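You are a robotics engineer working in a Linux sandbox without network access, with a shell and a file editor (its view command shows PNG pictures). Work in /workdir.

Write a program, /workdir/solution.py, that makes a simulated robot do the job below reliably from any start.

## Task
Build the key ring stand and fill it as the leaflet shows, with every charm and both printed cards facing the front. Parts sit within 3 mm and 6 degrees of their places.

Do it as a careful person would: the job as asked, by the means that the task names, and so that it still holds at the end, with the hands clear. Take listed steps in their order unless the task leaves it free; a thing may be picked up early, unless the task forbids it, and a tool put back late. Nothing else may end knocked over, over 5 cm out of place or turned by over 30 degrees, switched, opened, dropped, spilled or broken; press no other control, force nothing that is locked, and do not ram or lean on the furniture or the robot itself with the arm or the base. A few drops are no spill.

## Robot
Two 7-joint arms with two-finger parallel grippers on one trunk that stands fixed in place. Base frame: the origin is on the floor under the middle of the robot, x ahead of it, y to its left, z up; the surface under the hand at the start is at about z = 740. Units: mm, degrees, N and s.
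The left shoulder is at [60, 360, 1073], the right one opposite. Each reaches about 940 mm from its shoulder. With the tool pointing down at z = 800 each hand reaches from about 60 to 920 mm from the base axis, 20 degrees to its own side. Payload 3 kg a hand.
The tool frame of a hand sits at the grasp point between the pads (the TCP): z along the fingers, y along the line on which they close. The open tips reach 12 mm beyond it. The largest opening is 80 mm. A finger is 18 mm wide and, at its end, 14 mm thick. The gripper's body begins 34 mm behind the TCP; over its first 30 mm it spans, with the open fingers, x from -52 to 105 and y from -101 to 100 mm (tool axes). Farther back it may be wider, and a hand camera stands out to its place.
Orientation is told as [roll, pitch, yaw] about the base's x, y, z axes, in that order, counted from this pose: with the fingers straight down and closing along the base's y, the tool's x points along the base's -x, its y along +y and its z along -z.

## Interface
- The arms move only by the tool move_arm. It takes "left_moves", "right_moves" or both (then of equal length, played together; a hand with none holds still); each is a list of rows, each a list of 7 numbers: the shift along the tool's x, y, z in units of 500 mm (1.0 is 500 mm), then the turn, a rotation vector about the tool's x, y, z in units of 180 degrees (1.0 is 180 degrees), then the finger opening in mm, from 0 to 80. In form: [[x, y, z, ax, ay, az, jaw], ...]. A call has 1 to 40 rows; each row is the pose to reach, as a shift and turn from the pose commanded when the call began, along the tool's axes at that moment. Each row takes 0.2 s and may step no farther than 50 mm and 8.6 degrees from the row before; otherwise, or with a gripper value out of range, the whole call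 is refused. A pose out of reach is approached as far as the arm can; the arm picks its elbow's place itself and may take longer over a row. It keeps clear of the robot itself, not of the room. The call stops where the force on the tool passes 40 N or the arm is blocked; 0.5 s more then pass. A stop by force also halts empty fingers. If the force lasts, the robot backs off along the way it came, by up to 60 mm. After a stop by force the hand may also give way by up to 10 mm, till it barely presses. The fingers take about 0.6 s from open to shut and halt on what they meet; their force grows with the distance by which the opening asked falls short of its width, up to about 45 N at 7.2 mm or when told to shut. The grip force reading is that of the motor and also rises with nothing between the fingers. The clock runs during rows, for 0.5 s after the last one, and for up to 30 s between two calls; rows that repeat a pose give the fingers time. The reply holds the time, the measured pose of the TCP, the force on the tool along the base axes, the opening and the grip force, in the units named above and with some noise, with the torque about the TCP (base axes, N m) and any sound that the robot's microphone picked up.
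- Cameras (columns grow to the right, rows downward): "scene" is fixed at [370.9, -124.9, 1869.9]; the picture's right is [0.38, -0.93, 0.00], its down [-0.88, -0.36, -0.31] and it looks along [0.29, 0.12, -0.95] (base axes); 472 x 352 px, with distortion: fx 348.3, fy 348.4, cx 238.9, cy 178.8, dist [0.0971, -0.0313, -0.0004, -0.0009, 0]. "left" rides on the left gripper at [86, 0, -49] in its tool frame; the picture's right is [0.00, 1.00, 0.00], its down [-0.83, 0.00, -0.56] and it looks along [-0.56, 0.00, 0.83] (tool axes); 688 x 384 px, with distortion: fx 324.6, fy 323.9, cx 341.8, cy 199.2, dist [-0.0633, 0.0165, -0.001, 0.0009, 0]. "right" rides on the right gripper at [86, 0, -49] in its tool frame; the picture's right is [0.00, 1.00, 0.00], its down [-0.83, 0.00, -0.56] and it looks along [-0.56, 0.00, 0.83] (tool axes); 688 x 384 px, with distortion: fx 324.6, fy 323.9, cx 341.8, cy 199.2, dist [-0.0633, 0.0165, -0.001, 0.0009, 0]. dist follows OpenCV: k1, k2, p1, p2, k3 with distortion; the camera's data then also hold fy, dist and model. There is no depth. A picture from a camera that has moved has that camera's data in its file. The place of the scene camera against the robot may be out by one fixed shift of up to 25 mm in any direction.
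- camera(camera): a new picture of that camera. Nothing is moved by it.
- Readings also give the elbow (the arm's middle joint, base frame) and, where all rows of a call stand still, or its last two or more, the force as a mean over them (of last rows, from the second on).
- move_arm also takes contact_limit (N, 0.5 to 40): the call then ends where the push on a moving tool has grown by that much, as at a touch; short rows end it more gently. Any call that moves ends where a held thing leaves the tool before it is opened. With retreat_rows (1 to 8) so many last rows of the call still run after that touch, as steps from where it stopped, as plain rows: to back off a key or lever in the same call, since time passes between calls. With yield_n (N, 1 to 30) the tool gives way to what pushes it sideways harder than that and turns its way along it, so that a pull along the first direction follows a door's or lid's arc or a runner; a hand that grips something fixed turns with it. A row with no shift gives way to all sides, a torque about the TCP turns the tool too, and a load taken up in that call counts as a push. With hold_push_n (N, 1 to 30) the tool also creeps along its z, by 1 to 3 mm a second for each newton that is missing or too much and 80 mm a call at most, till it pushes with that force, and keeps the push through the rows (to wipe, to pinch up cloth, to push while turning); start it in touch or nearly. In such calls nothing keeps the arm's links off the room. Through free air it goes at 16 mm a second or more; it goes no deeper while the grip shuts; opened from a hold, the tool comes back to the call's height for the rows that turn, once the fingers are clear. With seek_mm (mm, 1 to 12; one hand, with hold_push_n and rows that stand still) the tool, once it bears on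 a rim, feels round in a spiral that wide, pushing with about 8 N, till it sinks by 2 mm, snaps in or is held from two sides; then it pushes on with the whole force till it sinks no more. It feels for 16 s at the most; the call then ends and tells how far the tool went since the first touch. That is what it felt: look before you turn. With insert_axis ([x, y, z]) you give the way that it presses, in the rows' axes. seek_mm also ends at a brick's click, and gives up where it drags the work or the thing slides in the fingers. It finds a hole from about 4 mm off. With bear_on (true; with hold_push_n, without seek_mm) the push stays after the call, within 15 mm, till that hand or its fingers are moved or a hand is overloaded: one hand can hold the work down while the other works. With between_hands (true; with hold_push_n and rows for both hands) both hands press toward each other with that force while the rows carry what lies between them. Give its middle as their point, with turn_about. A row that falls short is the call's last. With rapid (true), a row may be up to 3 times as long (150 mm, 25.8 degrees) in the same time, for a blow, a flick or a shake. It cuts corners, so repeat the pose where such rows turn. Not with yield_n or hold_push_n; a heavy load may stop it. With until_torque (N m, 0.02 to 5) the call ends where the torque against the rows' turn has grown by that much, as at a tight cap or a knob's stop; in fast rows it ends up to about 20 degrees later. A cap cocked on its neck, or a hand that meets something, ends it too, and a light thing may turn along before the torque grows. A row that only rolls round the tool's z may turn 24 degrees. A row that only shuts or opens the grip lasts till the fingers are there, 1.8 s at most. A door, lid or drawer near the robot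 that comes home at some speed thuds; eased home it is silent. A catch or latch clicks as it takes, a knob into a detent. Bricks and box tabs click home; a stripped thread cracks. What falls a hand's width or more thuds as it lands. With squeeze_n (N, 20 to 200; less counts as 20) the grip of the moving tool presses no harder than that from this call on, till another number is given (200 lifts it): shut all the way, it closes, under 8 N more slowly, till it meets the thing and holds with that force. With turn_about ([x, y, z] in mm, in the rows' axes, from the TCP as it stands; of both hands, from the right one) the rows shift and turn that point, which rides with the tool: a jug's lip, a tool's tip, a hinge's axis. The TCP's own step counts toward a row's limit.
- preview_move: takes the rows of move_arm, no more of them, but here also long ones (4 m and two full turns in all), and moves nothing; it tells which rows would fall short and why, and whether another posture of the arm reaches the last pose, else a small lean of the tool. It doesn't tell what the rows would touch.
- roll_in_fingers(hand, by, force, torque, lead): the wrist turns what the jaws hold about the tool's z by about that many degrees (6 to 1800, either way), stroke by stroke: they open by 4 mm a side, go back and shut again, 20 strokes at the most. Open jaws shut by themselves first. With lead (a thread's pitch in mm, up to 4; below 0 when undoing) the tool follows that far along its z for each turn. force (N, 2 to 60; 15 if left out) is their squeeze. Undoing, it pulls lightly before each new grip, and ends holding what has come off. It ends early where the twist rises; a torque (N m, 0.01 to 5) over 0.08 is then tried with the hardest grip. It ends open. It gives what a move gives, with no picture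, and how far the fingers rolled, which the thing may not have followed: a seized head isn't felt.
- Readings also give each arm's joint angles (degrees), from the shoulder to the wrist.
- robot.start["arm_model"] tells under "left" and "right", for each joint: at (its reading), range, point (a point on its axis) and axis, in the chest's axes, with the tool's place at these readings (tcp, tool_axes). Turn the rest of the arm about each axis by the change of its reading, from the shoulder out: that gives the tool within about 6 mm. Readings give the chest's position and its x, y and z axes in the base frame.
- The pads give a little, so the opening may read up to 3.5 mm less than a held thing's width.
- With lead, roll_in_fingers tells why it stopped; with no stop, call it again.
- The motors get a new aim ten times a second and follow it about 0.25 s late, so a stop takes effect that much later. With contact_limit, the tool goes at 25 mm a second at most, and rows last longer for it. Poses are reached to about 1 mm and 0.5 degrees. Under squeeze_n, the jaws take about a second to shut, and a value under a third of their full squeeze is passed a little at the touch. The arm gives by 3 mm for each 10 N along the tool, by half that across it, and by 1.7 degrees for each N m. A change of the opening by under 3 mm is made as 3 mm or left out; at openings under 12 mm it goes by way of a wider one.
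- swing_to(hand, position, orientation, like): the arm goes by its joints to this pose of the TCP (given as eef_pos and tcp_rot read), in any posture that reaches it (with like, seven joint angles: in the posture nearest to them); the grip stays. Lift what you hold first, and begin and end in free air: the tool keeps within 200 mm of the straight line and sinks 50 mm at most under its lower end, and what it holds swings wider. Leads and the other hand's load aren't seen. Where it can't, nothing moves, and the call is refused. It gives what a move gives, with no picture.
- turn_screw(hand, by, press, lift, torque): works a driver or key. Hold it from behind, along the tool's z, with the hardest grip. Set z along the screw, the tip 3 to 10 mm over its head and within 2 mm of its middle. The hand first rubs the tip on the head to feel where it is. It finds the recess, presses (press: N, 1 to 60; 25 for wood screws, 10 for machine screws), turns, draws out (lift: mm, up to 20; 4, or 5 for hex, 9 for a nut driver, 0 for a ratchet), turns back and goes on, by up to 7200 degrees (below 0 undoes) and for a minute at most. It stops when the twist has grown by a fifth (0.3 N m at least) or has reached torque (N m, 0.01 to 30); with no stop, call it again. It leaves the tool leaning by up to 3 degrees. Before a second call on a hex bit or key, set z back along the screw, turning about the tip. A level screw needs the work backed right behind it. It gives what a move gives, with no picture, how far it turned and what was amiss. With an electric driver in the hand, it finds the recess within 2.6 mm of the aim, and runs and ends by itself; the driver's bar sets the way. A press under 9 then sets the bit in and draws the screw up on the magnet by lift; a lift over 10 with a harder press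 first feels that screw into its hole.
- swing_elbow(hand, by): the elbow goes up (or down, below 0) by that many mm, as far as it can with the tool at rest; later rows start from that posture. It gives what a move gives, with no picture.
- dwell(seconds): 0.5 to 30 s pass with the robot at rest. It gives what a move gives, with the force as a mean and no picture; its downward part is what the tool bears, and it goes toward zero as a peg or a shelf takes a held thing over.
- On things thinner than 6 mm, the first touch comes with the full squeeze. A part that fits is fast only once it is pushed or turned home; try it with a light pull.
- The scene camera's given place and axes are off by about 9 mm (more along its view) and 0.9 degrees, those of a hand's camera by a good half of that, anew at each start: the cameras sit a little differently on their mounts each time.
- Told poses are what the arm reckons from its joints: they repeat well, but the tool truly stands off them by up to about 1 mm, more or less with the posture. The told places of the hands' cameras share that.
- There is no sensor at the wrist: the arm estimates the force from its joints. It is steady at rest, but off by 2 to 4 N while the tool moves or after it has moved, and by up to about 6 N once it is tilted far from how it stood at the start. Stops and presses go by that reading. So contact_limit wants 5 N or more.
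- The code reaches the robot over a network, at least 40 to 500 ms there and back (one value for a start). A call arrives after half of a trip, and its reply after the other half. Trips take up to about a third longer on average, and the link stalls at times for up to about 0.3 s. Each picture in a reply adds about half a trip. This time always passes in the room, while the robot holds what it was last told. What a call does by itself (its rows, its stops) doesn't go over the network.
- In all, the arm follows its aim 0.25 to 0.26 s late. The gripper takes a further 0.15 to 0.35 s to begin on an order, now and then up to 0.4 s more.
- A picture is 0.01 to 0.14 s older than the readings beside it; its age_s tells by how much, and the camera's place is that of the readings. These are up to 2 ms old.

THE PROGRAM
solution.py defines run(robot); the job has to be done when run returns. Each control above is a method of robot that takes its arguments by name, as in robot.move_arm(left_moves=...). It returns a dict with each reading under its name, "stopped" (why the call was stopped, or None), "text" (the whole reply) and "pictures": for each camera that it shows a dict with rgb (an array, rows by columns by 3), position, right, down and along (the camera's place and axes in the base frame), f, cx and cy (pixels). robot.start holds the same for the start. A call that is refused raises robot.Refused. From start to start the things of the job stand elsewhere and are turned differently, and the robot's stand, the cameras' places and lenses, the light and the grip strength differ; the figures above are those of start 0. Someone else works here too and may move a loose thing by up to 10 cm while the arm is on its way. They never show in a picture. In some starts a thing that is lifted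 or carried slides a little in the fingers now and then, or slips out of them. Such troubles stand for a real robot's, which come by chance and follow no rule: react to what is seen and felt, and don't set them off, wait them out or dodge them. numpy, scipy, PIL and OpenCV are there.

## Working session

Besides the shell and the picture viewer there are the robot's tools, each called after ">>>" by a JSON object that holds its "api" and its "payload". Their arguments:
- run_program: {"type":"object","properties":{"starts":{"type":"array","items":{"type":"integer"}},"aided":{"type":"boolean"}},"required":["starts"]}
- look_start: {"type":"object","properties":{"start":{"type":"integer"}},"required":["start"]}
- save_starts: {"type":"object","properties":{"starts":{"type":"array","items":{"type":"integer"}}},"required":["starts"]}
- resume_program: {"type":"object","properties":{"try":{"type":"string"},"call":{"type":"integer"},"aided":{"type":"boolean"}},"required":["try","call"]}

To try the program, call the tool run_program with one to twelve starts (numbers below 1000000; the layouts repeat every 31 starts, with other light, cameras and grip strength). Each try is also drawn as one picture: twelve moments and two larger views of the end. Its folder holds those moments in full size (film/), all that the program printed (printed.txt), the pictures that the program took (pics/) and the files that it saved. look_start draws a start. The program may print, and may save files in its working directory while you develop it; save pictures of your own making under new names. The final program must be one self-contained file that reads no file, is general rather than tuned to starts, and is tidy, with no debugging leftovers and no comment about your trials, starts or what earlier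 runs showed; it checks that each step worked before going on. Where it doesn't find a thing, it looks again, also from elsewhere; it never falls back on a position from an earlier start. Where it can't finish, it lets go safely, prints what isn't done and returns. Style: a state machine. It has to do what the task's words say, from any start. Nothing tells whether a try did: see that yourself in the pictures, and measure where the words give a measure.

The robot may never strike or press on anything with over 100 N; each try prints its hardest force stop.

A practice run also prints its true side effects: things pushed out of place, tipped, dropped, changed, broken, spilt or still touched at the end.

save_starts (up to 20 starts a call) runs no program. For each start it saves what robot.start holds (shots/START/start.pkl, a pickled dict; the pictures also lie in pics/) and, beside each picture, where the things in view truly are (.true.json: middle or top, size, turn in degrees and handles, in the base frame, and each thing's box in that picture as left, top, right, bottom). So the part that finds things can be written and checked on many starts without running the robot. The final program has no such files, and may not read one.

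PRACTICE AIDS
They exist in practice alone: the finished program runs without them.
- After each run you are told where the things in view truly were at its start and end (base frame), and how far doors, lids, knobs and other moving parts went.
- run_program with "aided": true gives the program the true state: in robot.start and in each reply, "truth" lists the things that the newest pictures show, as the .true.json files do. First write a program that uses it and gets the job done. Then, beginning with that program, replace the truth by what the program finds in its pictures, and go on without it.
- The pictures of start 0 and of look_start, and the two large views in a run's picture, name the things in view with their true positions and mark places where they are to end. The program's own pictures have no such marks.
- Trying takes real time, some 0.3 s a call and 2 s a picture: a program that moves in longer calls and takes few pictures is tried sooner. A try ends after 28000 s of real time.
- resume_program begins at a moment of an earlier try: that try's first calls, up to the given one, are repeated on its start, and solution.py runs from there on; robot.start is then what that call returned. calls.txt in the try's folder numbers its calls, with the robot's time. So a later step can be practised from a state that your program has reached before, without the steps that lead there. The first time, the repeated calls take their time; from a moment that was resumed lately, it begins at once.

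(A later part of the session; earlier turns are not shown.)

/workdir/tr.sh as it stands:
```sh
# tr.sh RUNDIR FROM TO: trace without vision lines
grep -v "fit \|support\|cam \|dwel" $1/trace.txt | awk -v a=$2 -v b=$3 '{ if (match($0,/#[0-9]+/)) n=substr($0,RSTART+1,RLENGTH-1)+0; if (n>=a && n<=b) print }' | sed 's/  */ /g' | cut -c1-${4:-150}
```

View /workdir/start0/pics/000_scene.png

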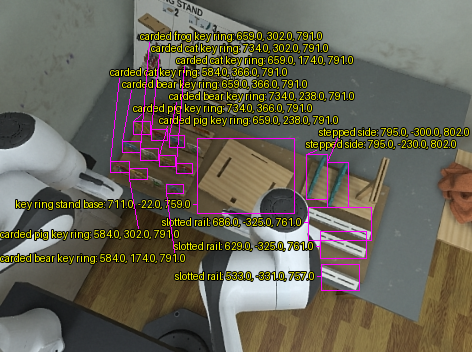

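View /workdir/runs/038_start114/film/08_706s.png

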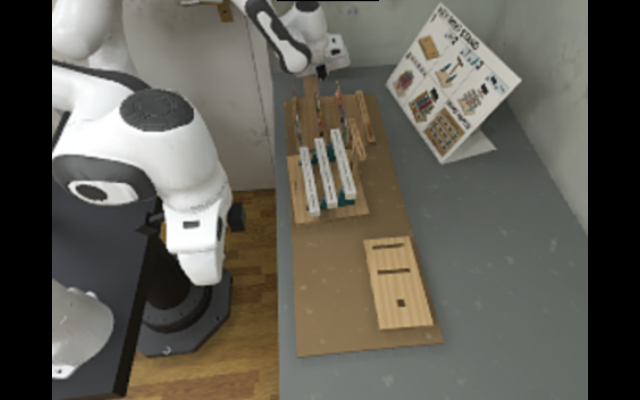

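View /workdir/v/p.png

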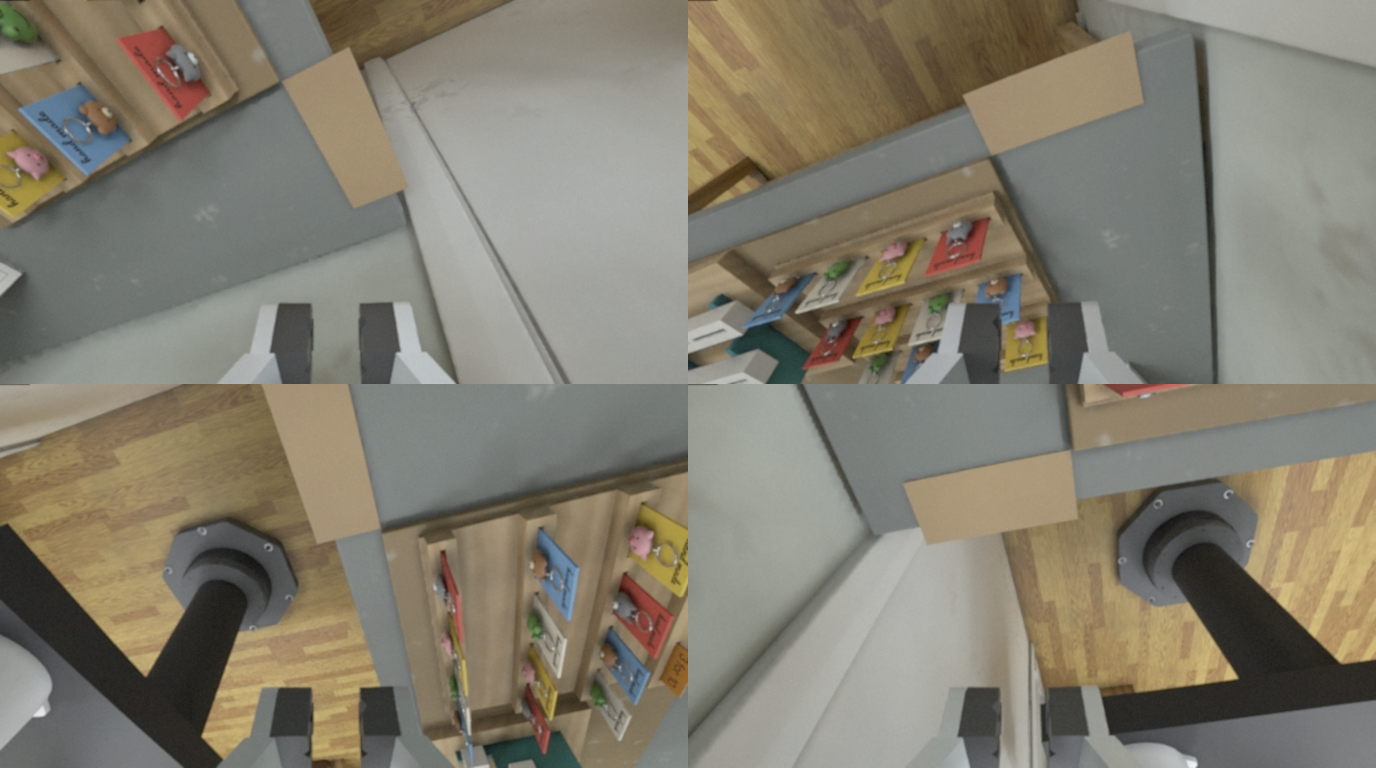

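```bash
cd /workdir && for r in 029 030 031 032 033 034 035 036 037; do echo "== $r"; cut -c1-220 runs/${r}_start109/printed.txt | head -14; done; sh tr.sh runs/037_start109 255 300 190
```

```text
== 029
SCOOP 30 [[788.1, 378.5, 776.5], [788.1, 373.5, 776.5]] [-0.01 -0.23 -0.97] [ 0.07  0.97 -0.23]
F [-1.4  0.5 -0.2] 30.0
F [-1.  0.  0.] 30.0
F [-1.7 -0.3  0.3] 30.0
F [-1.1 -0.1  0.9] 30.0
F [-1.3 -0.1 -0.3] 30.0
F [-1.7 -0.6  0.4] 30.0
F [-0.8  0.5 -0.4] 30.0
F [-0.8  0.   1.2] 30.0
GAP 0.0
END 384.3
== 030
SCOOP 25.239281738773215 [[788.4, 384.0, 775.5], [783.0, 384.8, 790.9]] [-0.02 -0.36 -0.93] [ 0.12  0.93 -0.36]
F [-2.4 -0.5  7.4] 0.0
F [-2.  -0.5  0.2] 0.0
F [-1.1 -0.7  0.1] 0.0
F [-0.7 -0.1  0.4] 0.0
F [-1.7 -0.1 -0.6] 0.0
F [-1.9  0.9  0.5] 0.0
GAP 0.0
END 375.0
== 031
lean 0 [(6, np.float64(17.4), np.float64(0.1)), (5, np.float64(16.4), np.float64(0.0)), (4, np.float64(15.3), np.float64(-0.3)), (3, np.float64(14.4), np.float64(-0.7)), (2, np.float64(13.4), np.float64(-0.6)), (1, np.fl
[-5.9  0.  16. ]
slide 4 [0.7 0.3 0.5] [ 5.5 -0.7 11.9]
slide 8 [-1.4  0.4  0.5] [10.5  0.1 10.3]
slide 12 [-5.5  0.6  0.7] [10.   0.2  9.7]
slide 16 [-8.8  0.7  0.7] [10.3 -0.5  9.1]
slide 22 [-14.9   0.8   0.6] [11.   0.7  9.4]
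slide 30 [-23.3   0.8   0.6] [13.   1.3  8.5]
lean 15 [(6, np.float64(17.6), np.float64(-1.3)), (5, np.float64(17.3), np.float64(-0.8)), (4, np.float64(16.2), np.float64(-0.9)), (3, np.float64(15.5), np.float64(0.2)), (2, np.float64(15.5), np.float64(2.5)), (1, np.f
lean 22 [(6, np.float64(18.5), np.float64(1.3)), (5, np.float64(17.5), np.float64(1.5)), (4, np.float64(16.9), np.float64(1.8)), (3, np.float64(16.7), np.float64(2.4)), (2, np.float64(16.7), np.float64(5.9)), (1, np.floa
END 427.1
== 032
bite 6.5 180 11.0
[791.57 379.71 777.63] [-0.02 -0.39 -0.92]
gap 0.0
END 373.0
== 033
bite 6.5 180 11.0
[791.82 381.54 776.86] [-0.02 -0.39 -0.92]
jaw 22 22.1 [-2.3 -2.3  3.9] [792.  381.2 776.1] 19.516425701525883
jaw 18.5 19.6 [-2.8 -0.5  4.2] [792.2 381.9 776.3] 19.516425701525883
jaw 15 17.1 [-2.7 -0.1  4.2] [792.2 382.3 776.6] 19.516425701525883
jaw 12 14.6 [-3.1  0.6  5.1] [792.5 383.  777.3] 19.516425701525883
jaw 0 0.0 [-3.3  0.1  9.3] [793.2 383.  779.9] 19.516425701525883
6 0.0 [-1.1 -0.5  0. ]
20 0.0 [-1.3 -0.4  0.2]
66 0.0 [-0.5 -0.3  0. ]
END 383.7
== 034
[776.77 313.21 776.36] [-11.71 -11.7 ]
[-5.4  0.1 -4.2] [-2.31 -0.71 -1.68]
slide 5 [ 1.93 -1.21  2.24] [5.32 7.4  2.81]
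slide 10 [ 3.03 -7.41  2.44] [2.9  6.   4.71]
slide 15 [  3.03 -12.81   2.44] [4.54 5.3  3.93]
slide 22 [  2.83 -18.21   2.44] [4.33 7.8  4.53]
slide 30 [  3.33 -26.71   2.54] [4.74 7.1  4.81]
END 364.0
== 035
[12.05 -2.95]
push 3 [0.3 0.4 4.6] [ 0.4   0.15 -0.01]
push 6 [-0.7  0.8  8.9] [ 1.4   0.15 -0.01]
push 9 [-1.3  1.3 13.4] [ 1.8  -0.05 -0.11]
push 12 [-2.1  0.4 17.8] [ 2.4  -0.15 -0.21]
push 15 [-1.9  0.9 22.2] [ 3.1  -0.25 -0.31]
[779.76 313.21 779.8 ] [11.63 11.64]
[-0.7  0.3  2.8] [ 0.34  0.49 -1.  ]
slide 5 [ 0.24 -3.91 -1.1 ] [-0.1  2.1  3.1]
slide 10 [-0.16 -9.11 -1.1 ] [0.9 1.8 2.8]
slide 15 [  0.04 -14.21  -1.1 ] [0.5 1.3 3.1]
slide 22 [ -0.56 -21.41  -1.2 ] [-0.2  1.6  2.8]
slide 30 [  0.14 -29.31  -1.3 ] [0.3 1.6 2.7]
END 387.6
== 036
FOUND sign fallen [777. 452. 757.] x [-0.27  0.13  0.95] z [0.96 0.04 0.27]
FOUND sign fallen [778. 469. 746.] x [-0.    0.08  1.  ] z [-1.   -0.02  0.  ]
FOUND sign fallen [649. 475. 741.] x [-0.01 -0.01  1.  ] z [1.   0.   0.01]
push: out of reach
retreat: out of reach
FOUND sign fallen [649. 475. 741.] x [ 0.   -0.03  1.  ] z [-1. -0.  0.]
push: out of reach
retreat: out of reach
FOUND sign fallen [649. 475. 740.] x [ 0.   -0.03  1.  ] z [-1.   -0.01  0.  ]
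choose: no way to put in the sign
not done: sign, price card, white key ring in row 1, red key ring in row 1, yellow key ring in row 1, blue key ring in row 1, red key ring in row 2, red key ring in row 3, white key ring in row 3, white key ring in row 2
END 977.9
== 037
FOUND sign fallen [776. 452. 757.] x [-0.27  0.12  0.96] z [0.96 0.06 0.26]
FOUND sign fallen [777. 469. 745.] x [-0.01  0.08  1.  ] z [1.   0.02 0.01]
FOUND sign fallen [648. 476. 741.] x [-0.01  0.    1.  ] z [ 1.   -0.01  0.01]
FOUND sign fallen [517. 475. 741.] x [-0.02  0.    1.  ] z [1.   0.   0.02]
END 800.5
 #256 507s move l n12 [518. 450.2 939.6] e [ 0.2 0.2 -0.4 -0.2 0.1 0.1] F [-1.3 -0.3 1. ] gap 14.0 0.1 
 #259 512s move l n12 [517.7 450. 939.9] e [-0.1 0. -0.1 -0.1 -0.4 -0.3] F [-1.1 -0.4 1.4] gap 14.0 0.0 
 lettering [[0, 0], [0, 942], [0, 0], [0, 957]]
FOUND sign fallen [517. 475. 741.] x [-0.02 0. 1. ] z [1. 0. 0.02]
 [choose]
PLAN @261 left sign -> free [485. 457. 740.] [0.87 0.5 0.02] [ 0. 18. -16.] [ 0. -0.5 0.87] 2.0
 [pick_up]
 #262 533s move l n25 [ 640.1 240.2 1058.9] e [ 0.1 0.2 -1.1 0.3 0.2 -0. ] F [-2.4 0.2 -0.8] gap 14.0 0.0 
 #263 535s swin l n0 [ 439.7 345.1 1059.9] e [-200.3 105.1 -0.1 -0. 0.1 0.2] F [-1.2 0.3 0.2] gap 14.0 0.0 
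 #264 541s move l n20 [447.4 433.3 739.1] e [ 1.2 -1.1 -0.2 0.2 -0. -0.5] F [-2.2 -3.1 -1. ] gap 14.0 0.2 
 #267 545s move l n7 [485.6 457.5 740.3] e [ 0.4 0.6 0.2 -0.3 -0. 0.1] F [-2. -2.5 -1.7] gap 14.0 0.0 
 #268 546s move l n1 [485.6 457.6 740.4] e [ 0.4 0.7 0.3 -0.3 -0. 0.1] F [-2. -2.3 -1.2] gap 1.1 39.8 
 #269 548s move l n5 [484.9 457.6 768.2] e [-0.3 0.7 0.1 -0.3 -0. 0.1] F [-2.4 -2.8 -2.2] gap 1.1 39.3 
 [examine]
 #270 551s move l n11 [484.3 457.5 968.4] e [-0.9 0.6 0.3 -0.3 -0. 0.2] F [-1.6 -2.8 -1.5] gap 1.1 38.6 
 #271 555s swin l n0 [ 439.8 344.8 1060. ] e [ -45.4 -112.1 91.9 -81.4 47.7 45.7] F [-1.3 -1.1 0.2] gap 1.4 39.0 
 #272 557s swin l n0 [ 619.9 59.8 1110.2] e [ 180.1 -285. 50.2 -50.1 0.3 0.2] F [-1.1 -1.7 0. ] gap 1.4 39.2 
 #273 560s swin r n0 [ 620.7 -35.5 1171.1] e [180.8 310.1 111. 23.5 -23.1 87.9] F [-0.7 -0.4 -1.6] gap 37.8 0.1 
 #276 568s swin l n0 [ 620.3 59.9 1110.3] e [ 0.4 -0.1 0.3 -0.3 138.1 115.5] F [-0.9 -1.3 0.7] gap 1.4 38.3 
 lettering [[35, 240], [0, 240], [169, 234], [0, 235]]
 #279 570s move r n3 [ 621. -66.1 1222.5] e [ 0.3 -0.2 0.1 0. 0.1 -0. ] F [ 0.8 1.4 -0.1] gap 37.8 0.1 
 [regrip]
PLAN @279 right sign -> free [ 0. 13. -13.] [0. 0.26 0.97] 2.0
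 [hand_over]
 #280 574s swin r n0 [ 440.2 -344.8 1060.1] e [-180.5 -278.9 -162.3 -23.5 23.2 -87.9] F [-0.3 0.4 1.4] gap 37.8 0.1 
 #281 576s swin l n0 [ 580.4 98.5 1156.7] e [-39.8 38.5 46.5 -16.6 30.2 55.1] F [-0.2 -2.1 -0.8] gap 1.4 39.1 
 #282 578s swin r n0 [ 579.9 -99.2 1158.6] e [139.7 245.6 98.5 61.9 5.5 -65.3] F [-2. -0.8 -0.2] gap 37.8 0.1 
 #283 580s move l n6 [ 620.7 33.3 1108.8] e [-0.2 -0.6 -0.1 -0.2 -0.1 -0.4] F [-0.7 -1.9 -0.2] gap 1.4 38.7 
 #284 582s move r n4 [ 605.1 -56. 1127. ] e [ 0. 0.2 0. 0.1 -0.2 0.1] F [-0.1 0.1 -0.4] gap 13.7 0.1 
 #287 585s move r n5 [ 618. -34.2 1111.1] e [-0.3 -0.1 -0.3 0.2 -0.2 0.1] F [-1.6 -0.1 -1.6] gap 13.7 0.0 
 #288 586s move r n1 [ 618. -34.3 1111.1] e [-0.3 -0.2 -0.3 0.2 -0.2 0.1] F [-1.5 -0.1 -1.8] gap 1.1 38.3 
 #289 588s move l n1 [ 620.5 33.6 1108.9] e [ 0. -0.1 0. 0. 0. 0. ] F [-0.2 -2. 0. ] gap 14.3 0.1 
 #290 590s move l n6 [ 581.1 98.4 1157.6] e [ 0.5 -0.2 0.8 -0. -0. 0. ] F [-2.2 -2.3 -0.7] gap 14.3 0.1 
 [regrip]
PLAN @290 left sign -> sign [ 0. 10. 40.] [-0. -0.53 -0.85] 2
 [hand_over]
 #291 594s swin l n0 [ 439.8 344.9 1059.8] e [-140.8 246.3 -97. 5.2 66.2 97.3] F [-1.8 0.1 0.5] gap 14.3 0.1 
 #292 601s swin r n0 [ 620. -114.2 1129.2] e [ 1.7 -80.1 17.8 -21.9 -129.1 58.9] F [-0.5 0.2 -4. ] gap 1.1 39.1 
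 #293 604s swin l n0 [ 619.8 112.2 1116.9] e [ 180. -232.7 57.1 -60.6 -60.6 -74.4] F [-1. -2.5 1.8] gap 14.3 0.0 
 #294 606s move r n6 [ 619.2 -23.2 1120.6] e [-0.8 1.1 -0.2 0.1 0.1 -0.1] F [ 1.3 -0.5 -0.9] gap 1.1 38.9 
 #295 608s move l n4 [ 619.4 54.9 1105.7] e [ 0.1 0. 0.6 -0. -0.1 -0.3] F [ 0.3 -2.1 2.2] gap 14.3 0.1 
 #298 611s move l n5 [ 619.2 25.2 1099. ] e [-0.1 0.2 -0.2 -0.1 0.4 0.3] F [-0.7 -1.8 1.4] gap 14.3 0.1 
 #299 613s move l n1 [ 619.2 25.3 1098.9] e [-0.1 0.3 -0.3 -0.1 0.3 0.4] F [-0.1 -1.9 1.3] gap 1.4 39.1 
 #300 614s move r n1 [ 619.7 -23.6 1120.8] e [ 0. 0.1 0.1 0. -0.4 0. ] F [-0.8 0. 0.3] gap 14.3 0.0 
```

```bash
cd /workdir && cat t41.py t35.py devlib.py | head -150; ls v/*.pkl
```

```text
# simulated sequence of pushes for a scene (the card keeps its tilt until it is clear, then lies flat)
from t35 import *
import os
def show(p): return p and (p.arm.side,p.opening,p.entry[:3,3].round(),'z',p.entry[:3,2],'x',p.entry[:3,0])
def drop(job,card):
    solids=obstacles(job.parts,card);b=lambda T:Solids([(T,card.shape.bulk)])
    up=np.sign(card.pose[2,0])*card.pose[:3,0];h=np.cross(up,[0,0,1]);R=from_vector(np.r_[0,0,0,unit(h)*np.degrees(np.arcsin(min(1,np.linalg.norm(h))))])
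    m=pose(*card.middle);flat=m@R@inv(m)@card.pose
    for fl in FLOORS:
        T=raised(flat,fl-b(flat).bounds()[0][2])
        if b(raised(T,1.5)).clearances(solids).min()>0:
            if b(T).bounds()[0][2]<b(card.pose).bounds()[0][2]+1: card.local=T
            return
if __name__=='__main__':
  for f in sys.argv[1:]:
    job,card=scene(f)
    if card.shape not in CARDS: continue
    print(f[5:-4],card.name)
    if os.environ.get('E'): job.parts=[p for p in job.parts if p is card or not(p.shape is KEY_RING and p.root is job.rack)]
    for k in range(8):
        t=time.time()
        a=best_plan(job.parts,pick_ups(job.arms,job.parts,card),[]) or best_plan(job.parts,scoops(job.arms,job.parts,card),[])
        print('  at',card.middle.round(),card.pose[:3,0],'%.0fs'%(time.time()-t),end=' ')
        if a: print('SCOOP' if a.sweep else 'GRIP',show(a),a.arm.posture(a.entry));break
        t=time.time();p=best_plan(job.parts,pushes(job.arms,job.parts,card,job.table.pose[0,3]),[])
        print('push',show(p),p and (p.sweep[-1]-p.sweep[0])[:2,3].round(),'%.0fs'%(time.time()-t))
        if not p: print('     ways',[(a,l,round(c,1)) for a,l,c in slides(card,obstacles(job.parts,card),job.table.pose[0,3])]);break
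        d=(p.sweep[-1]-p.sweep[0])[:3,3];card.local=pose(*(d-6*unit(d)))@card.local;drop(job,card)
from rp import *
def scene(f):
    d,s=pickle.load(open(f,'rb'));L=load(d);job=Job(Dummy(L['log'][0][2]));restore(job,s);return job,job.just_found[0]
if __name__=='__main__':
  for f in sys.argv[1:]:
    job,part=scene(f)
    if part.shape not in CARDS: continue
    t=time.time();a=best_plan(job.parts,pick_ups(job.arms,job.parts,part),[]);t1=time.time();b=best_plan(job.parts,scoops(job.arms,job.parts,part),[])
    print(f[5:-4],part.name,part.middle.round(),part.pose[:3,0],'| grip',a and (a.arm.side,a.grip.width,a.taking[:3,2]),'| scoop',b and (b.arm.side,b.opening,b.entry[:3,3].round(),b.entry[:3,2],b.taking[:3,3].round()),'%.0f+%.0fs'%(t1-t,time.time()-t1))
import pickle,glob,json,time,sys,re
import numpy as np,cv2
np.set_printoptions(precision=2,suppress=True,linewidth=170)
for _f in sorted(glob.glob('/workdir/src/[a-y]_*.py')): exec(compile(open(_f).read(),_f,'exec'))
class FakeArm:
    def __init__(s,side,st,gap=12):
        s.side=side;s.calibration=np.eye(4);s.gap=gap
        s.mount=inv(tool(*st[side+'_eef_pos'],*st[side+'_tcp_rot']))@told_pose(st['pictures'][side])
def loadlog(path,skip=0):
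    log=pickle.load(open(path,'rb'));A={s:FakeArm(s,log[0]) for s in('left','right')}
    return [Picture(r['pictures'][s],A[s]) for r in log[skip:] for s in A if s in r.get('pictures',{})],A
def overlay(p,parts,s=2,only=None,crop=None):
    im=cv2.resize(p.rgb.clip(0,255).astype(np.uint8),None,fx=s,fy=s,interpolation=cv2.INTER_CUBIC);occ=p.occluders(parts)
    off=np.arange(-3,3.1,.5)
    for part in only or parts:
        e=Edges(p,part,occ);st=e.strength(off);m,w=nearest_peaks(st,off,np.zeros(len(st)),1.)
        for q,ok in zip(e.pixels,(abs(m)<1)&(w>.15)):
            cv2.circle(im,tuple(np.round(((q+.5)*s-.5)*16).astype(int).tolist()),12,(0,255,0) if ok else (255,0,255),-1,cv2.LINE_AA,4)
    if crop: im=im[int(crop[1]*s):int(crop[3]*s),int(crop[0]*s):int(crop[2]*s)]
    return im
def save(n,im): cv2.imwrite(n,np.ascontiguousarray(im[:,:,::-1]) if im.ndim==3 else im)
def tile(ims,c=2):
    ims=list(ims)+[ims[0]*0]*(-len(ims)%c)
    return np.vstack([np.hstack(ims[i:i+c]) for i in range(0,len(ims),c)])
def truth(start):
    T={}
    for f in glob.glob(f'/workdir/shots/{start%31}/pics/*.true.json'):
        for t in json.load(open(f))['things']: T[(t['name'],tuple(t['centre']))]=t
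    return list(T.values())
def ortho(p,frame,w,h,s=2):
    g=np.stack(np.meshgrid(np.arange(-w*s,w*s)/s,np.arange(-h*s,h*s)/s,indexing='xy'),-1);g=np.concatenate([g,0*g[...,:1]],-1)
    px,ok=p.project(apply(frame,g));return (sample(p.rgb,px,cv2.INTER_CUBIC)*ok[...,None]).clip(0,255).astype(np.uint8)
def calibrated(st,run='011'):
    P,A=loadlog(f'runs/{run}_start{st}/log.pkl',1)
    t=[t for t in truth(st) if 'stand base' in t['name']][0]
    for side in A:
        base=Part('base',BASE,pose(t['centre'][0],t['centre'][1],DECK_Z,yaw=t['yaw']+90))
        Q=[p for p in P if p.arm.side==side]
        for k in (1,0): fit(Q,[base],{base:[4,4,.3,.05,.05,1.5]},[4,4,8,.5,.5,.5],search=k)
    return P,A,base
def gridded(im,w,h,s,step=10):
    im=im.copy()
    for k in range(-30,31):
        u=int((k*step+w)*s);v=int((k*step+h)*s)
        if 0<=u<im.shape[1]: im[:6,u]=(0,255,255);im[::4,u]=(0,255,255) if k%5==0 else im[::4,u]
        if 0<=v<im.shape[0]: im[v,:6]=(0,255,255);im[v,::4]=(0,255,255) if k%5==0 else im[v,::4]
    return im
v/sc_024_start74_0.pkl
v/sc_024_start74_1.pkl
v/sc_024_start74_2.pkl
v/sc_024_start74_3.pkl
v/sc_024_start74_4.pkl
v/sc_024_start74_5.pkl
v/sc_024_start74_6.pkl
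v/sc_025_start0_0.pkl
v/sc_025_start13_0.pkl
v/sc_025_start16_0.pkl
v/sc_025_start21_0.pkl
v/sc_025_start28_0.pkl
v/sc_025_start5_0.pkl
v/sc_025_start9_0.pkl
v/sc_026_start74_207.pkl
v/sc_026_start74_227.pkl
v/sc_026_start74_239.pkl
v/sc_026_start74_308.pkl
v/sc_026_start74_355.pkl
v/sc_028_start109_185.pkl
v/sc_028_start109_91.pkl
v/sc_028_start110_254.pkl
v/scene_024_start74_0.pkl
v/scene_024_start74_1.pkl
v/scene_024_start74_2.pkl
v/scene_024_start74_3.pkl
v/scene_024_start74_4.pkl
v/scene_024_start74_5.pkl
v/scene_024_start74_6.pkl
v/scene_025_start0_0.pkl
v/scene_025_start13_0.pkl
v/scene_025_start16_0.pkl
v/scene_025_start21_0.pkl
v/scene_025_start28_0.pkl
v/scene_025_start5_0.pkl
v/scene_025_start9_0.pkl
```

```bash
cd /workdir && for d in runs/022_* runs/023_* runs/028_* runs/025_* runs/038_start116 runs/038_start115; do echo "== $d"; cut -c1-170 $d/printed.txt | uniq | head -12; done
```

```text
== runs/022_start31
  [survey]
    #1 2s move lr n6 [ 540.   245.5 1039.8] e [ 0.   0.5 -0.2 -0.1  0.  -0.2] F [1.2 0.7 2.1] gap 14.2 0.0 
    #2 3s dwel r n0 [ 540.4 -294.9 1040.1] e [0.4 0.1 0.1 0.  0.  0. ] F [-0.8  1.1 -1. ] gap 14.2 0.0 
    #3 cam left
    #4 4s dwel r n0 [ 540.4 -294.9 1040.1] e [0.4 0.1 0.1 0.  0.  0. ] F [-0.6  1.1 -1. ] gap 14.2 0.1 
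    #5 cam right
    #6 7s move lr n9 [ 690.4  150.3 1009.7] e [ 0.4  0.3 -0.3  0.1  0.   0.4] F [-0.9  0.4  3.2] gap 14.2 0.1 
    #7 8s dwel r n0 [ 689.6 -199.8 1010.4] e [-0.4  0.2  0.4  0.1 -0.2 -0. ] F [-0.8 -0.7  0.4] gap 14.2 0.0 
    #8 cam left
    #9 10s dwel r n0 [ 689.6 -199.8 1010.4] e [-0.4  0.2  0.4  0.1 -0.2 -0. ] F [-0.8 -0.8  0.4] gap 14.2 0.1 
    #10 cam right
    #11 12s move lr n11 [ 689.9  149.6 1010.2] e [-0.1 -0.4  0.2  0.3  0.1 -0.1] F [0.8 2.1 0.1] gap 14.2 0.1 
== runs/022_start32
  [survey]
    #1 2s move lr n5 [ 540.5  245.2 1040. ] e [ 0.5  0.2  0.  -0.   0.1  0.1] F [ 0.   1.  -0.2] gap 13.5 0.1 
    #2 3s dwel r n0 [ 539.8 -294.7 1040.2] e [-0.2  0.3  0.2  0.   0.   0.1] F [-0.5  0.9  0.1] gap 14.2 0.1 
    #3 cam left
    #4 4s dwel r n0 [ 539.8 -294.7 1040.2] e [-0.2  0.3  0.2  0.   0.   0.1] F [-0.5  0.9  0.1] gap 14.2 0.0 
    #5 cam right
    #6 7s move lr n9 [ 689.3  148.6 1010.2] e [-0.7 -1.4  0.2  0.2 -0.1 -0.3] F [-1.5  0.7 -0.2] gap 13.5 0.0 
    #7 8s dwel r n0 [ 690.6 -200.7 1009.5] e [ 0.6 -0.7 -0.5 -0.1 -0.2 -0.1] F [-0.2 -0.2  0.2] gap 14.2 0.0 
    #8 cam left
    #9 9s dwel r n0 [ 690.6 -200.7 1009.4] e [ 0.6 -0.7 -0.6 -0.1 -0.2 -0.1] F [-0.1 -0.2  0.2] gap 14.2 0.1 
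    #10 cam right
    #11 12s move lr n11 [ 689.9  150.2 1010. ] e [-0.1  0.2  0.  -0.1  0.   0.2] F [ 0.   0.5 -0.8] gap 13.5 0.1 
== runs/022_start44
  [survey]
    #1 2s move lr n6 [ 539.6  245.3 1040.1] e [-0.4  0.3  0.1  0.   0.   0.1] F [1.1 1.  0.2] gap 13.9 0.1 
    #2 3s dwel r n0 [ 540.2 -294.4 1039.8] e [ 0.2  0.6 -0.2  0.   0.  -0.2] F [0.5 0.7 0.2] gap 13.9 0.0 
    #3 cam left
    #4 4s dwel r n0 [ 540.2 -294.4 1039.9] e [ 0.2  0.6 -0.1  0.   0.  -0.2] F [0.5 0.7 0.2] gap 13.9 0.0 
    #5 cam right
    #6 6s move lr n9 [ 689.8  149.3 1009.9] e [-0.2 -0.7 -0.1 -0.1  0.1 -0.1] F [-0.5 -0.1  0. ] gap 13.9 0.1 
    #7 8s dwel r n0 [ 689.6 -199.5 1009.7] e [-0.4  0.5 -0.3 -0.   0.4  0.2] F [-0.2 -0.1 -0.4] gap 13.9 0.1 
    #8 cam left
    #9 9s dwel r n0 [ 689.6 -199.5 1009.6] e [-0.4  0.5 -0.4 -0.   0.4  0.2] F [-0.1 -0.2 -0.3] gap 13.9 0.1 
    #10 cam right
    #11 12s move lr n11 [ 690.1  149.8 1010.3] e [ 0.1 -0.2  0.3  0.1  0.1 -0.1] F [1.3 0.6 0.7] gap 13.9 0.2 
== runs/022_start46
  [survey]
    #1 2s move lr n7 [ 540.2  245.3 1040. ] e [0.2 0.3 0.  0.  0.1 0. ] F [-1.3 -1.8 -1.5] gap 14.5 0.0 
    #2 3s dwel r n0 [ 539.9 -294.7 1039.6] e [-0.1  0.3 -0.4  0.   0.  -0.1] F [ 0.3 -0.9  1.6] gap 14.3 0.1 
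    #3 cam left
    #4 5s dwel r n0 [ 539.9 -294.7 1039.6] e [-0.1  0.3 -0.4  0.   0.  -0.1] F [ 0.2 -0.9  1.7] gap 14.3 0.0 
    #5 cam right
    #6 8s move lr n9 [ 690.   149.5 1010.1] e [ 0.  -0.5  0.1  0.  -0.1 -0. ] F [-2.2 -0.2 -0.1] gap 14.5 0.0 
    #7 9s dwel r n0 [ 689.3 -199.7 1010.2] e [-0.7  0.3  0.2 -0.1 -0.2  0.1] F [-0.9  0.4 -0.4] gap 14.3 0.0 
    #8 cam left
    #9 11s dwel r n0 [ 689.3 -199.7 1010.2] e [-0.7  0.3  0.2 -0.1 -0.2  0.1] F [-0.9  0.4 -0.4] gap 14.3 0.1 
    #10 cam right
    #11 14s move lr n11 [ 689.7  149.6 1010.3] e [-0.3 -0.4  0.3  0.  -0.  -0.1] F [-0.9 -1.  -1.7] gap 14.5 0.1 
== runs/022_start50
  [survey]
    #1 2s move lr n6 [ 539.6  244.9 1040.1] e [-0.4 -0.1  0.1 -0.1  0.1  0. ] F [-1.1 -0.3  0.5] gap 13.5 0.1 
    #2 3s dwel r n0 [ 540.3 -294.6 1040.1] e [ 0.3  0.4  0.1  0.1 -0.  -0.1] F [ 1.  -0.1 -0.1] gap 13.9 0.1 
    #3 cam left
    #4 4s dwel r n0 [ 540.3 -294.6 1040.1] e [ 0.3  0.4  0.1  0.1 -0.  -0.1] F [ 1.  -0.1 -0.1] gap 13.9 0.1 
    #5 cam right
    #6 6s move lr n9 [ 690.5  150.  1009.5] e [ 0.5  0.  -0.5  0.2 -0.3  0.1] F [-1.4 -1.8  0.1] gap 13.5 0.0 
    #7 7s dwel r n0 [ 689.3 -200.  1009.2] e [-0.7  0.  -0.8 -0.4 -0.   0.2] F [-0.6 -1.2  0.5] gap 13.9 0.1 
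    #8 cam left
    #9 9s dwel r n0 [ 689.3 -200.  1009.2] e [-0.7  0.  -0.8 -0.4 -0.   0.2] F [-0.6 -1.2  0.5] gap 13.9 0.0 
    #10 cam right
    #11 11s move lr n11 [ 689.6  150.4 1010.9] e [-0.4  0.4  0.9  0.   0.  -0.1] F [ 0.3 -1.3  0. ] gap 13.5 0.0 
== runs/022_start57
  [survey]
    #1 2s move lr n8 [ 540.1  245.5 1040.1] e [ 0.1  0.5  0.1  0.1 -0.1  0. ] F [-0.4  0.4 -0.4] gap 14.4 0.1 
    #2 3s dwel r n0 [ 539.9 -294.6 1039.9] e [-0.1  0.4 -0.1  0.   0.   0.1] F [ 0.5 -0.2 -0.2] gap 14.4 0.0 
    #3 cam left
    #4 5s dwel r n0 [ 539.9 -294.6 1039.9] e [-0.1  0.4 -0.1  0.   0.   0.1] F [ 0.3 -0.2 -0.2] gap 14.4 0.0 
    #5 cam right
    #6 8s move lr n9 [ 689.9  149.5 1009.6] e [-0.1 -0.5 -0.4 -0.   0.   0. ] F [-0.1 -0.8 -0.5] gap 14.4 0.1 
    #7 9s dwel r n0 [ 690.4 -200.9 1009.7] e [ 0.4 -0.9 -0.3 -0.1 -0.1 -0.1] F [-0.3 -0.1  1.1] gap 14.4 0.1 
    #8 cam left
    #9 10s dwel r n0 [ 690.4 -200.9 1009.7] e [ 0.4 -0.9 -0.3 -0.1 -0.1 -0.1] F [-0.3 -0.3  1.3] gap 14.4 0.0 
    #10 cam right
    #11 13s move lr n11 [ 689.9  150.5 1010. ] e [-0.1  0.5  0.  -0.2 -0.  -0. ] F [-0.2 -0.6 -0.2] gap 14.4 0.0 
== runs/023_start64
set_in: stopped in row 4 (left hand): the held thing left the tool; the commanded pose is now the measured one
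LOST rail
not done: rail 1, rail 2, rail 3, sign, price card, yellow key ring in row 1, blue key ring in row 1, red key ring in row 1, white key ring in row 1, red key ring in row 
END 163.7
== runs/023_start65
survey: the base is not to be seen
set_in: the price card does not go in
the stand is built and filled
END 889.3
== runs/023_start66
the stand is built and filled
END 850.2
== runs/023_start68
set_in: stopped in row 5 (left hand): the held thing left the tool; the commanded pose is now the measured one
LOST sign
no snapshot <<run_path>.Part object at 0x7f767cc79650> is not in list
set_in: the white key ring in row 2 does not go in
no snapshot <<run_path>.Part object at 0x7f767cc79650> is not in list
the stand is built and filled
END 722.0
== runs/023_start69
set_in: stopped in row 4 (right hand): the held thing left the tool; the commanded pose is now the measured one
LOST rail
not done: rail 2, rail 3, sign, price card, yellow key ring in row 1, blue key ring in row 1, red key ring in row 1, white key ring in row 1, red key ring in row 2, red k
END 278.7
== runs/023_start71
take: stopped in row 4 (left hand): the held thing left the tool; the commanded pose is now the measured one
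LOST blue
no snapshot <<run_path>.Part object at 0x7fe0e1397980> is not in list
the stand is built and filled
END 659.5
== runs/023_start72
set_in: the blue key ring in row 2 does not go in
set_in: the yellow key ring in row 2 does not go in
not done: blue key ring in row 3, yellow key ring in row 3, yellow key ring in row 2
END 926.4
== runs/023_start73
set_in: stopped in row 8 (left hand): the held thing left the tool; the commanded pose is now the measured one
LOST sign
no snapshot <<run_path>.Part object at 0x7fbd1327d650> is not in list
take: stopped in row 4 (left hand): the held thing left the tool; the commanded pose is now the measured one
LOST red
no snapshot <<run_path>.Part object at 0x7fbd1327d650> is not in list
set_in: stopped in row 6 (left hand): the held thing left the tool; the commanded pose is now the measured one
LOST yellow
no snapshot <<run_path>.Part object at 0x7fbd1327d650> is not in list
the stand is built and filled
END 836.3
== runs/023_start74
the stand is built and filled
END 756.0
== runs/023_start76
the stand is built and filled
END 706.8
== runs/023_start79
take: stopped in row 4 (right hand): the held thing left the tool; the commanded pose is now the measured one
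LOST rail
not done: rail 3, sign, price card, yellow key ring in row 1, blue key ring in row 1, red key ring in row 1, white key ring in row 1, red key ring in row 2, red key ring 
END 205.5
== runs/023_start80
the stand is built and filled
END 839.1
== runs/028_start100
the stand is built and filled
END 913.7
== runs/028_start105
take: stopped in row 5 (left hand): the held thing left the tool; the commanded pose is now the measured one
FOUND white seated [662. 252. 791.] x [ 1.   -0.    0.06] z [-0.06 -0.    1.  ]
the stand is built and filled
END 986.4
== runs/028_start109
set_in: stopped in row 3 (right hand): the held thing left the tool; the commanded pose is now the measured one
FOUND side fallen [ 772. -306.  812.] x [ 0.96  0.03 -0.28] z [ 0.28 -0.11  0.95]
set_in: stopped in row 8 (left hand): the held thing left the tool; the commanded pose is now the measured one
FOUND sign fallen [847. 345. 747.] x [-0.04  0.01  1.  ] z [ 1.   -0.    0.04]
choose: no way to put in the sign
not done: sign, price card, white key ring in row 1, red key ring in row 1, yellow key ring in row 1, blue key ring in row 1, red key ring in row 2, red key ring in row 3
END 354.1
== runs/028_start110
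set_in: stopped in row 9 (left hand): the held thing left the tool; the commanded pose is now the measured one
FOUND red fallen [617. 210. 785.] x [0.9  0.02 0.44] z [-0.44 -0.01  0.9 ]
set_in: the red key ring in row 1 does not go in
the stand is built and filled
END 1071.6
== runs/028_start113
the stand is built and filled
END 972.3
== runs/028_start95
the stand is built and filled
END 863.8
== runs/025_start0
DROPPED side row 5 at [ 769. -200.  851.]
END 77.3
== runs/025_start1
set_in: stopped in row 5 (right hand): the held thing left the tool; the commanded pose is now the measured one
LOST side
not done: left side, rail 1, rail 2, rail 3, sign, price card, yellow key ring in row 1, blue key ring in row 1, red key ring in row 1, white key ring in row 1, red key r
END 142.4
== runs/025_start13
DROPPED side row 3 at [ 803. -132.  850.]
END 74.9
== runs/025_start16
DROPPED side row 3 at [ 732. -115.  851.]
END 82.6
== runs/025_start21
DROPPED rail row 1 at [ 629. -429.  867.]
END 249.6
== runs/025_start28
DROPPED side row 5 at [ 785. -274. 1016.]
END 141.4
== runs/025_start5
DROPPED rail row 2 at [ 686. -379.  888.]
END 261.9
== runs/025_start9
DROPPED rail row 3 at [ 589. -369.  868.]
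END 183.8
== runs/038_start116
DROPPED price card row 4 at [ 814.  184. 1049.]
set_in: artificial drop
FOUND price card fallen [816. 182. 788.] x [1.   0.   0.08] z [-0.08 -0.    1.  ]
DROPPED white row 0 at [588. 237. 893.]
set_in: artificial drop
FOUND white seated [586. 237. 791.] x [1.   0.   0.06] z [-0.06 -0.    1.  ]
DROPPED red row 1 at [588. 364. 908.]
set_in: artificial drop
FOUND red seated [587. 365. 791.] x [1.   0.   0.06] z [-0.06  0.    1.  ]
set_in: the red key ring in row 1 does not go in
DROPPED red row 0 at [663. 162. 909.]
set_in: artificial drop
== runs/038_start115
drag: stopped in row 3 (right hand): the held thing left the tool; the commanded pose is now the measured one
DROPPED sign row 1 at [815. 340. 937.]
set_in: artificial drop
FOUND sign fallen [786. 321. 765.] x [-0.33  0.    0.94] z [ 0.94 -0.    0.33]
FOUND sign fallen [772. 451. 757.] x [-0.27  0.12  0.96] z [0.96 0.11 0.26]
FOUND sign fallen [774. 478. 741.] x [-0.01  0.    1.  ] z [1.   0.02 0.01]
FOUND sign fallen [644. 479. 741.] x [0.02 0.01 1.  ] z [-1.    0.    0.02]
FOUND sign fallen [515. 480. 741.] x [-0.02  0.01  1.  ] z [ 1.   -0.01  0.02]
pick_up: out of reach
retreat: out of reach
recover: out of reach
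finish: out of reach
```

```bash
cd /workdir && cut -c1-170 runs/038_start117/printed.txt | uniq; grep "^PLAN" runs/038_start117/trace.txt | cut -c1-150 | tail -40
```

```text
DROPPED side row 1 at [ 763. -123.  857.]
set_in: artificial drop
FOUND side fallen [ 776. -112.  771.] x [ 1.   -0.01 -0.  ] z [0.01 0.92 0.4 ]
DROPPED rail row 0 at [ 572. -275.  848.]
set_in: artificial drop
FOUND rail fallen [ 572. -275.  760.] x [-1.  0. -0.] z [-0. -0.  1.]
DROPPED sign row 2 at [815. 390. 976.]
set_in: artificial drop
FOUND sign fallen [814. 369. 785.] x [-1.    0.   -0.08] z [ 0.08  0.   -1.  ]
DROPPED price card row 1 at [815. 235. 922.]
set_in: artificial drop
FOUND price card seated [815. 235. 777.] x [ 1. -0.  0.] z [-0. -0.  1.]
DROPPED red row 2 at [591. 393. 909.]
set_in: artificial drop
FOUND red seated [587. 416. 790.] x [ 1.   -0.    0.06] z [-0.06 -0.    1.  ]
DROPPED white row 3 at [ 740.  213. 1006.]
set_in: artificial drop
FOUND white fallen [706. 223. 770.] x [-0.01 -0.    1.  ] z [1.   0.01 0.01]
DROPPED blue row 4 at [667. 324. 936.]
set_in: artificial drop
FOUND blue fallen [631. 352. 770.] x [-0.01  0.02  1.  ] z [ 1.   -0.01  0.01]
DROPPED blue row 4 at [720. 239. 956.]
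set_in: artificial drop
FOUND blue fallen [699. 278. 770.] x [0.01 0.01 1.  ] z [-1.   -0.    0.01]
FOUND blue fallen [631. 352. 770.] x [ 0.01 -0.02  1.  ] z [-1.    0.01  0.01]
FOUND blue fallen [638. 437. 771.] x [-0.01 -0.03  1.  ] z [-0.81  0.58  0.  ]
FOUND blue fallen [597. 527. 749.] x [-0.    0.23  0.97] z [ 0.12 -0.97  0.23]
FOUND blue fallen [537. 547. 748.] x [0.16 0.1  0.98] z [-0.75 -0.64  0.19]
FOUND blue fallen [657. 324. 770.] x [0.   0.01 1.  ] z [-1.   -0.02  0.  ]
FOUND blue fallen [556. 266. 770.] x [ 0.   -0.02  1.  ] z [-1.    0.01  0.  ]
pick_up: the fingers did not close on the blue
the blue is not to be found
FOUND blue fallen [920. 371. 769.] x [ 0.74 -0.11  0.67] z [ 0.64  0.43 -0.63]
the white key ring in row 2 has to wait
the blue key ring in row 3 has to wait
search: the card rack is not to be found
not done: white key ring in row 2, blue key ring in row 3, yellow key ring in row 3, yellow key ring in row 2
END 3429.1
PLAN @1128 left yellow -> yellow key ring in row 3 [ 0. 11. 52.] [ 0.  0. -1.] 2
PLAN @1146 left yellow -> yellow key ring in row 3 [ 0. 11. 52.] [ 0.  0. -1.] 2
PLAN @1163 left yellow -> yellow key ring in row 3 [ 0. 11. 52.] [ 0.  0. -1.] 2
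PLAN @1180 left yellow -> yellow key ring in row 3 [ 0. 11. 52.] [ 0.  0. -1.] 2
PLAN @1199 left yellow -> yellow key ring in row 3 [ 0.  0. 52.] [ 0.  0. -1.] 2
PLAN @1216 left yellow -> yellow key ring in row 3 [ 0.  0. 52.] [ 0.  0. -1.] 2
PLAN @1233 left yellow -> yellow key ring in row 3 [ 0. 11. 52.] [ 0.  0. -1.] 2
PLAN @1250 left yellow -> yellow key ring in row 3 [ 0. 11. 52.] [ 0.  0. -1.] 2
PLAN @1267 left yellow -> yellow key ring in row 3 [ 0. 11. 52.] [ 0.  0. -1.] 2
PLAN @1287 left yellow -> yellow key ring in row 3 [ 0. 11. 52.] [ 0.  0. -1.] 2
PLAN @1304 left yellow -> yellow key ring in row 3 [ 0.  0. 52.] [ 0.  0. -1.] 2
PLAN @1321 left yellow -> yellow key ring in row 3 [ 0.  0. 52.] [ 0.  0. -1.] 2
PLAN @1338 left yellow -> yellow key ring in row 3 [ 0. 11. 52.] [ 0.  0. -1.] 2
PLAN @1356 left yellow -> yellow key ring in row 3 [ 0. 11. 52.] [ 0.  0. -1.] 2
PLAN @1373 left yellow -> yellow key ring in row 3 [ 0. 11. 52.] [ 0.  0. -1.] 2
PLAN @1390 left yellow -> yellow key ring in row 3 [ 0. 11. 52.] [ 0.  0. -1.] 2
PLAN @1409 left yellow -> yellow key ring in row 3 [ 0.  0. 52.] [ 0.  0. -1.] 2
PLAN @1426 left yellow -> yellow key ring in row 3 [ 0.  0. 52.] [ 0.  0. -1.] 2
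PLAN @1443 left yellow -> yellow key ring in row 3 [ 0. 11. 52.] [ 0.  0. -1.] 2
PLAN @1460 left yellow -> yellow key ring in row 3 [ 0. 11. 52.] [ 0.  0. -1.] 2
PLAN @1477 left yellow -> yellow key ring in row 3 [ 0. 11. 52.] [ 0.  0. -1.] 2
PLAN @1497 left yellow -> yellow key ring in row 3 [ 0. 11. 52.] [ 0.  0. -1.] 2
PLAN @1514 left yellow -> yellow key ring in row 3 [ 0.  0. 52.] [ 0.  0. -1.] 2
PLAN @1531 left yellow -> yellow key ring in row 3 [ 0.  0. 52.] [ 0.  0. -1.] 2
PLAN @1548 left yellow -> yellow key ring in row 3 [ 0. 11. 52.] [ 0.  0. -1.] 2
PLAN @1566 left yellow -> yellow key ring in row 3 [ 0. 11. 52.] [ 0.  0. -1.] 2
PLAN @1583 left yellow -> yellow key ring in row 3 [ 0. 11. 52.] [ 0.  0. -1.] 2
PLAN @1600 left yellow -> yellow key ring in row 3 [ 0. 11. 52.] [ 0.  0. -1.] 2
PLAN @1619 left yellow -> yellow key ring in row 3 [ 0.  0. 52.] [ 0.  0. -1.] 2
PLAN @1636 left yellow -> yellow key ring in row 3 [ 0.  0. 52.] [ 0.  0. -1.] 2
PLAN @1653 left yellow -> yellow key ring in row 3 [ 0. 11. 52.] [ 0.  0. -1.] 2
PLAN @1670 left yellow -> yellow key ring in row 3 [ 0. 11. 52.] [ 0.  0. -1.] 2
PLAN @1687 left yellow -> yellow key ring in row 3 [ 0. 11. 52.] [ 0.  0. -1.] 2
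PLAN @1707 left yellow -> yellow key ring in row 3 [ 0. 11. 52.] [ 0.  0. -1.] 2
PLAN @1724 left yellow -> yellow key ring in row 3 [ 0.  0. 52.] [ 0.  0. -1.] 2
PLAN @1741 left yellow -> yellow key ring in row 3 [ 0.  0. 52.] [ 0.  0. -1.] 2
PLAN @1758 left yellow -> yellow key ring in row 3 [ 0. 11. 52.] [ 0.  0. -1.] 2
PLAN @1776 left yellow -> yellow key ring in row 3 [ 0. 11. 52.] [ 0.  0. -1.] 2
PLAN @1793 left yellow -> yellow key ring in row 3 [ 0. 11. 52.] [ 0.  0. -1.] 2
PLAN @1810 left yellow -> yellow key ring in row 3 [ 0. 11. 52.] [ 0.  0. -1.] 2
```

```bash
cd /workdir && grep -n "^PLAN\|FOUND\|DROPPED\|lettering\|^[a-z_]*: " runs/038_start117/trace.txt | cut -c1-170 | sed -n 40,100p
```

```text
709:      lettering [[198, 240], [0, 240], [0, 0], [0, 0]]
710:FOUND red seated [587. 416. 790.] x [ 1.   -0.    0.06] z [-0.06 -0.    1.  ]
712:PLAN @357 left red -> red key ring in row 1 [ 0.  0. 52.] [ 0.  0. -1.] 2
754:PLAN @375 left yellow -> yellow key ring in row 1 [ 0.  0. 52.] [ 0.  0. -1.] 2
796:PLAN @393 left blue -> blue key ring in row 1 [ 0.  0. 52.] [ 0.  0. -1.] 2
838:PLAN @411 left red -> white key ring in row 2 [  0. -11.  52.] [ 0.  0. -1.] 2
879:PLAN @429 right red -> red key ring in row 2 [  0. -27.  39.] [-0.    0.94 -0.34] 2
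927:PLAN @449 left red -> white key ring in row 2 [  0. -11.  52.] [ 0.  0. -1.] 2
970:PLAN @469 right red -> red key ring in row 3 [  0. -27.  39.] [-0.    0.94 -0.34] 2
1018:PLAN @489 left white -> white key ring in row 3 [  0. -11.  52.] [ 0.  0. -1.] 2
1062:PLAN @509 left white -> white key ring in row 2 [  0. -11.  52.] [ 0.  0. -1.] 2
1074:DROPPED white row 3 at [ 740.  213. 1006.]
1075:set_in: artificial drop
1103:      lettering [[0, 0], [0, 846], [0, 0], [0, 911]]
1104:FOUND white fallen [706. 223. 770.] x [-0.01 -0.    1.  ] z [1.   0.01 0.01]
1106:PLAN @529 left blue -> yellow key ring in row 2 [ 0. 11. 52.] [ 0.  0. -1.] 2
1120:DROPPED blue row 4 at [667. 324. 936.]
1121:set_in: artificial drop
1150:      lettering [[0, 604], [0, 0], [0, 786], [0, 0]]
1151:FOUND blue fallen [631. 352. 770.] x [-0.01  0.02  1.  ] z [ 1.   -0.01  0.01]
1153:PLAN @551 left blue -> yellow key ring in row 2 [ 0. 11. 52.] [ 0.  0. -1.] 2
1165:DROPPED blue row 4 at [720. 239. 956.]
1166:set_in: artificial drop
1196:      lettering [[0, 0], [0, 728], [0, 0], [25, 531]]
1197:FOUND blue fallen [699. 278. 770.] x [0.01 0.01 1.  ] z [-1.   -0.    0.01]
1227:      lettering [[0, 0], [0, 906], [0, 0], [0, 881]]
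1228:FOUND blue fallen [631. 352. 770.] x [ 0.01 -0.02  1.  ] z [-1.    0.01  0.01]
1230:PLAN @583 left blue -> push [627. 315. 787.] [ 0.34  0.   -0.94] [0. 0. 0.] [0. 0. 1.] 16
1266:      lettering [[0, 0], [0, 910], [0, 0], [0, 845]]
1267:FOUND blue fallen [638. 437. 771.] x [-0.01 -0.03  1.  ] z [-0.81  0.58  0.  ]
1269:PLAN @601 left blue -> push [672. 401. 785.] [ 0.17  0.   -0.98] [0. 0. 0.] [0. 0. 1.] 16
1307:      lettering [[0, 0], [62, 936], [0, 0], [0, 757]]
1308:FOUND blue fallen [597. 527. 749.] x [-0.    0.23  0.97] z [ 0.12 -0.97  0.23]
1310:PLAN @621 left blue -> push [637. 525. 757.] [ 0.17  0.17 -0.97] [0. 0. 0.] [0. 0. 1.] 16
1346:      lettering [[0, 0], [0, 960], [0, 0], [0, 625]]
1347:FOUND blue fallen [537. 547. 748.] x [0.16 0.1  0.98] z [-0.75 -0.64  0.19]
1349:PLAN @639 left blue -> scoop [504. 535. 761.] [ 0.23  0.59 -0.78] [-0. 13. 60.] [ 0.    0.28 -0.96] 2
1371:      lettering [[0, 127], [0, 130], [174, 240], [0, 240]]
1374:PLAN @655 right blue -> yellow key ring in row 2 [ 0. 11. 52.] [ 0.  0. -1.] 2
1390:PLAN @668 right blue -> yellow key ring in row 2 [ 0. 11. 53.] [-0.  0. -1.] 2
1422:PLAN @680 left blue -> blue key ring in row 2 [ 0. 27. 39.] [-0.   -0.94 -0.34] 2
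1497:      lettering [[0, 0], [0, 910], [0, 0], [17, 614]]
1498:FOUND blue fallen [657. 324. 770.] x [0.   0.01 1.  ] z [-1.   -0.02  0.  ]
1500:PLAN @712 left blue -> push [707. 326. 785.] [ 0.17 -0.17 -0.97] [0. 0. 0.] [0. 0. 1.] 0
1537:      lettering [[0, 0], [0, 905], [0, 0], [0, 844]]
1538:FOUND blue fallen [556. 266. 770.] x [ 0.   -0.02  1.  ] z [-1.    0.01  0.  ]
1540:PLAN @732 left blue -> free [518. 274. 771.] [ 1.   -0.01 -0.  ] [ 0.  8. 59.] [ 0. -0. -1.] 2.0
1551:pick_up: the fingers did not close on the blue
1901:FOUND blue fallen [920. 371. 769.] x [ 0.74 -0.11  0.67] z [ 0.64  0.43 -0.63]
1907:PLAN @919 left yellow -> yellow key ring in row 3 [ 0. 11. 52.] [ 0.  0. -1.] 2
1975:search: the card rack is not to be found
1980:PLAN @936 left yellow -> yellow key ring in row 3 [ 0. 11. 52.] [ 0.  0. -1.] 2
2048:search: the card rack is not to be found
2053:PLAN @953 left yellow -> yellow key ring in row 3 [ 0. 11. 52.] [ 0.  0. -1.] 2
2121:search: the card rack is not to be found
2126:PLAN @970 left yellow -> yellow key ring in row 3 [ 0. 11. 52.] [ 0.  0. -1.] 2
2196:search: the card rack is not to be found
2201:PLAN @989 left yellow -> yellow key ring in row 3 [ 0.  0. 52.] [ 0.  0. -1.] 2
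2269:search: the card rack is not to be found
2274:PLAN @1006 left yellow -> yellow key ring in row 3 [ 0.  0. 52.] [ 0.  0. -1.] 2
2342:search: the card rack is not to be found
```

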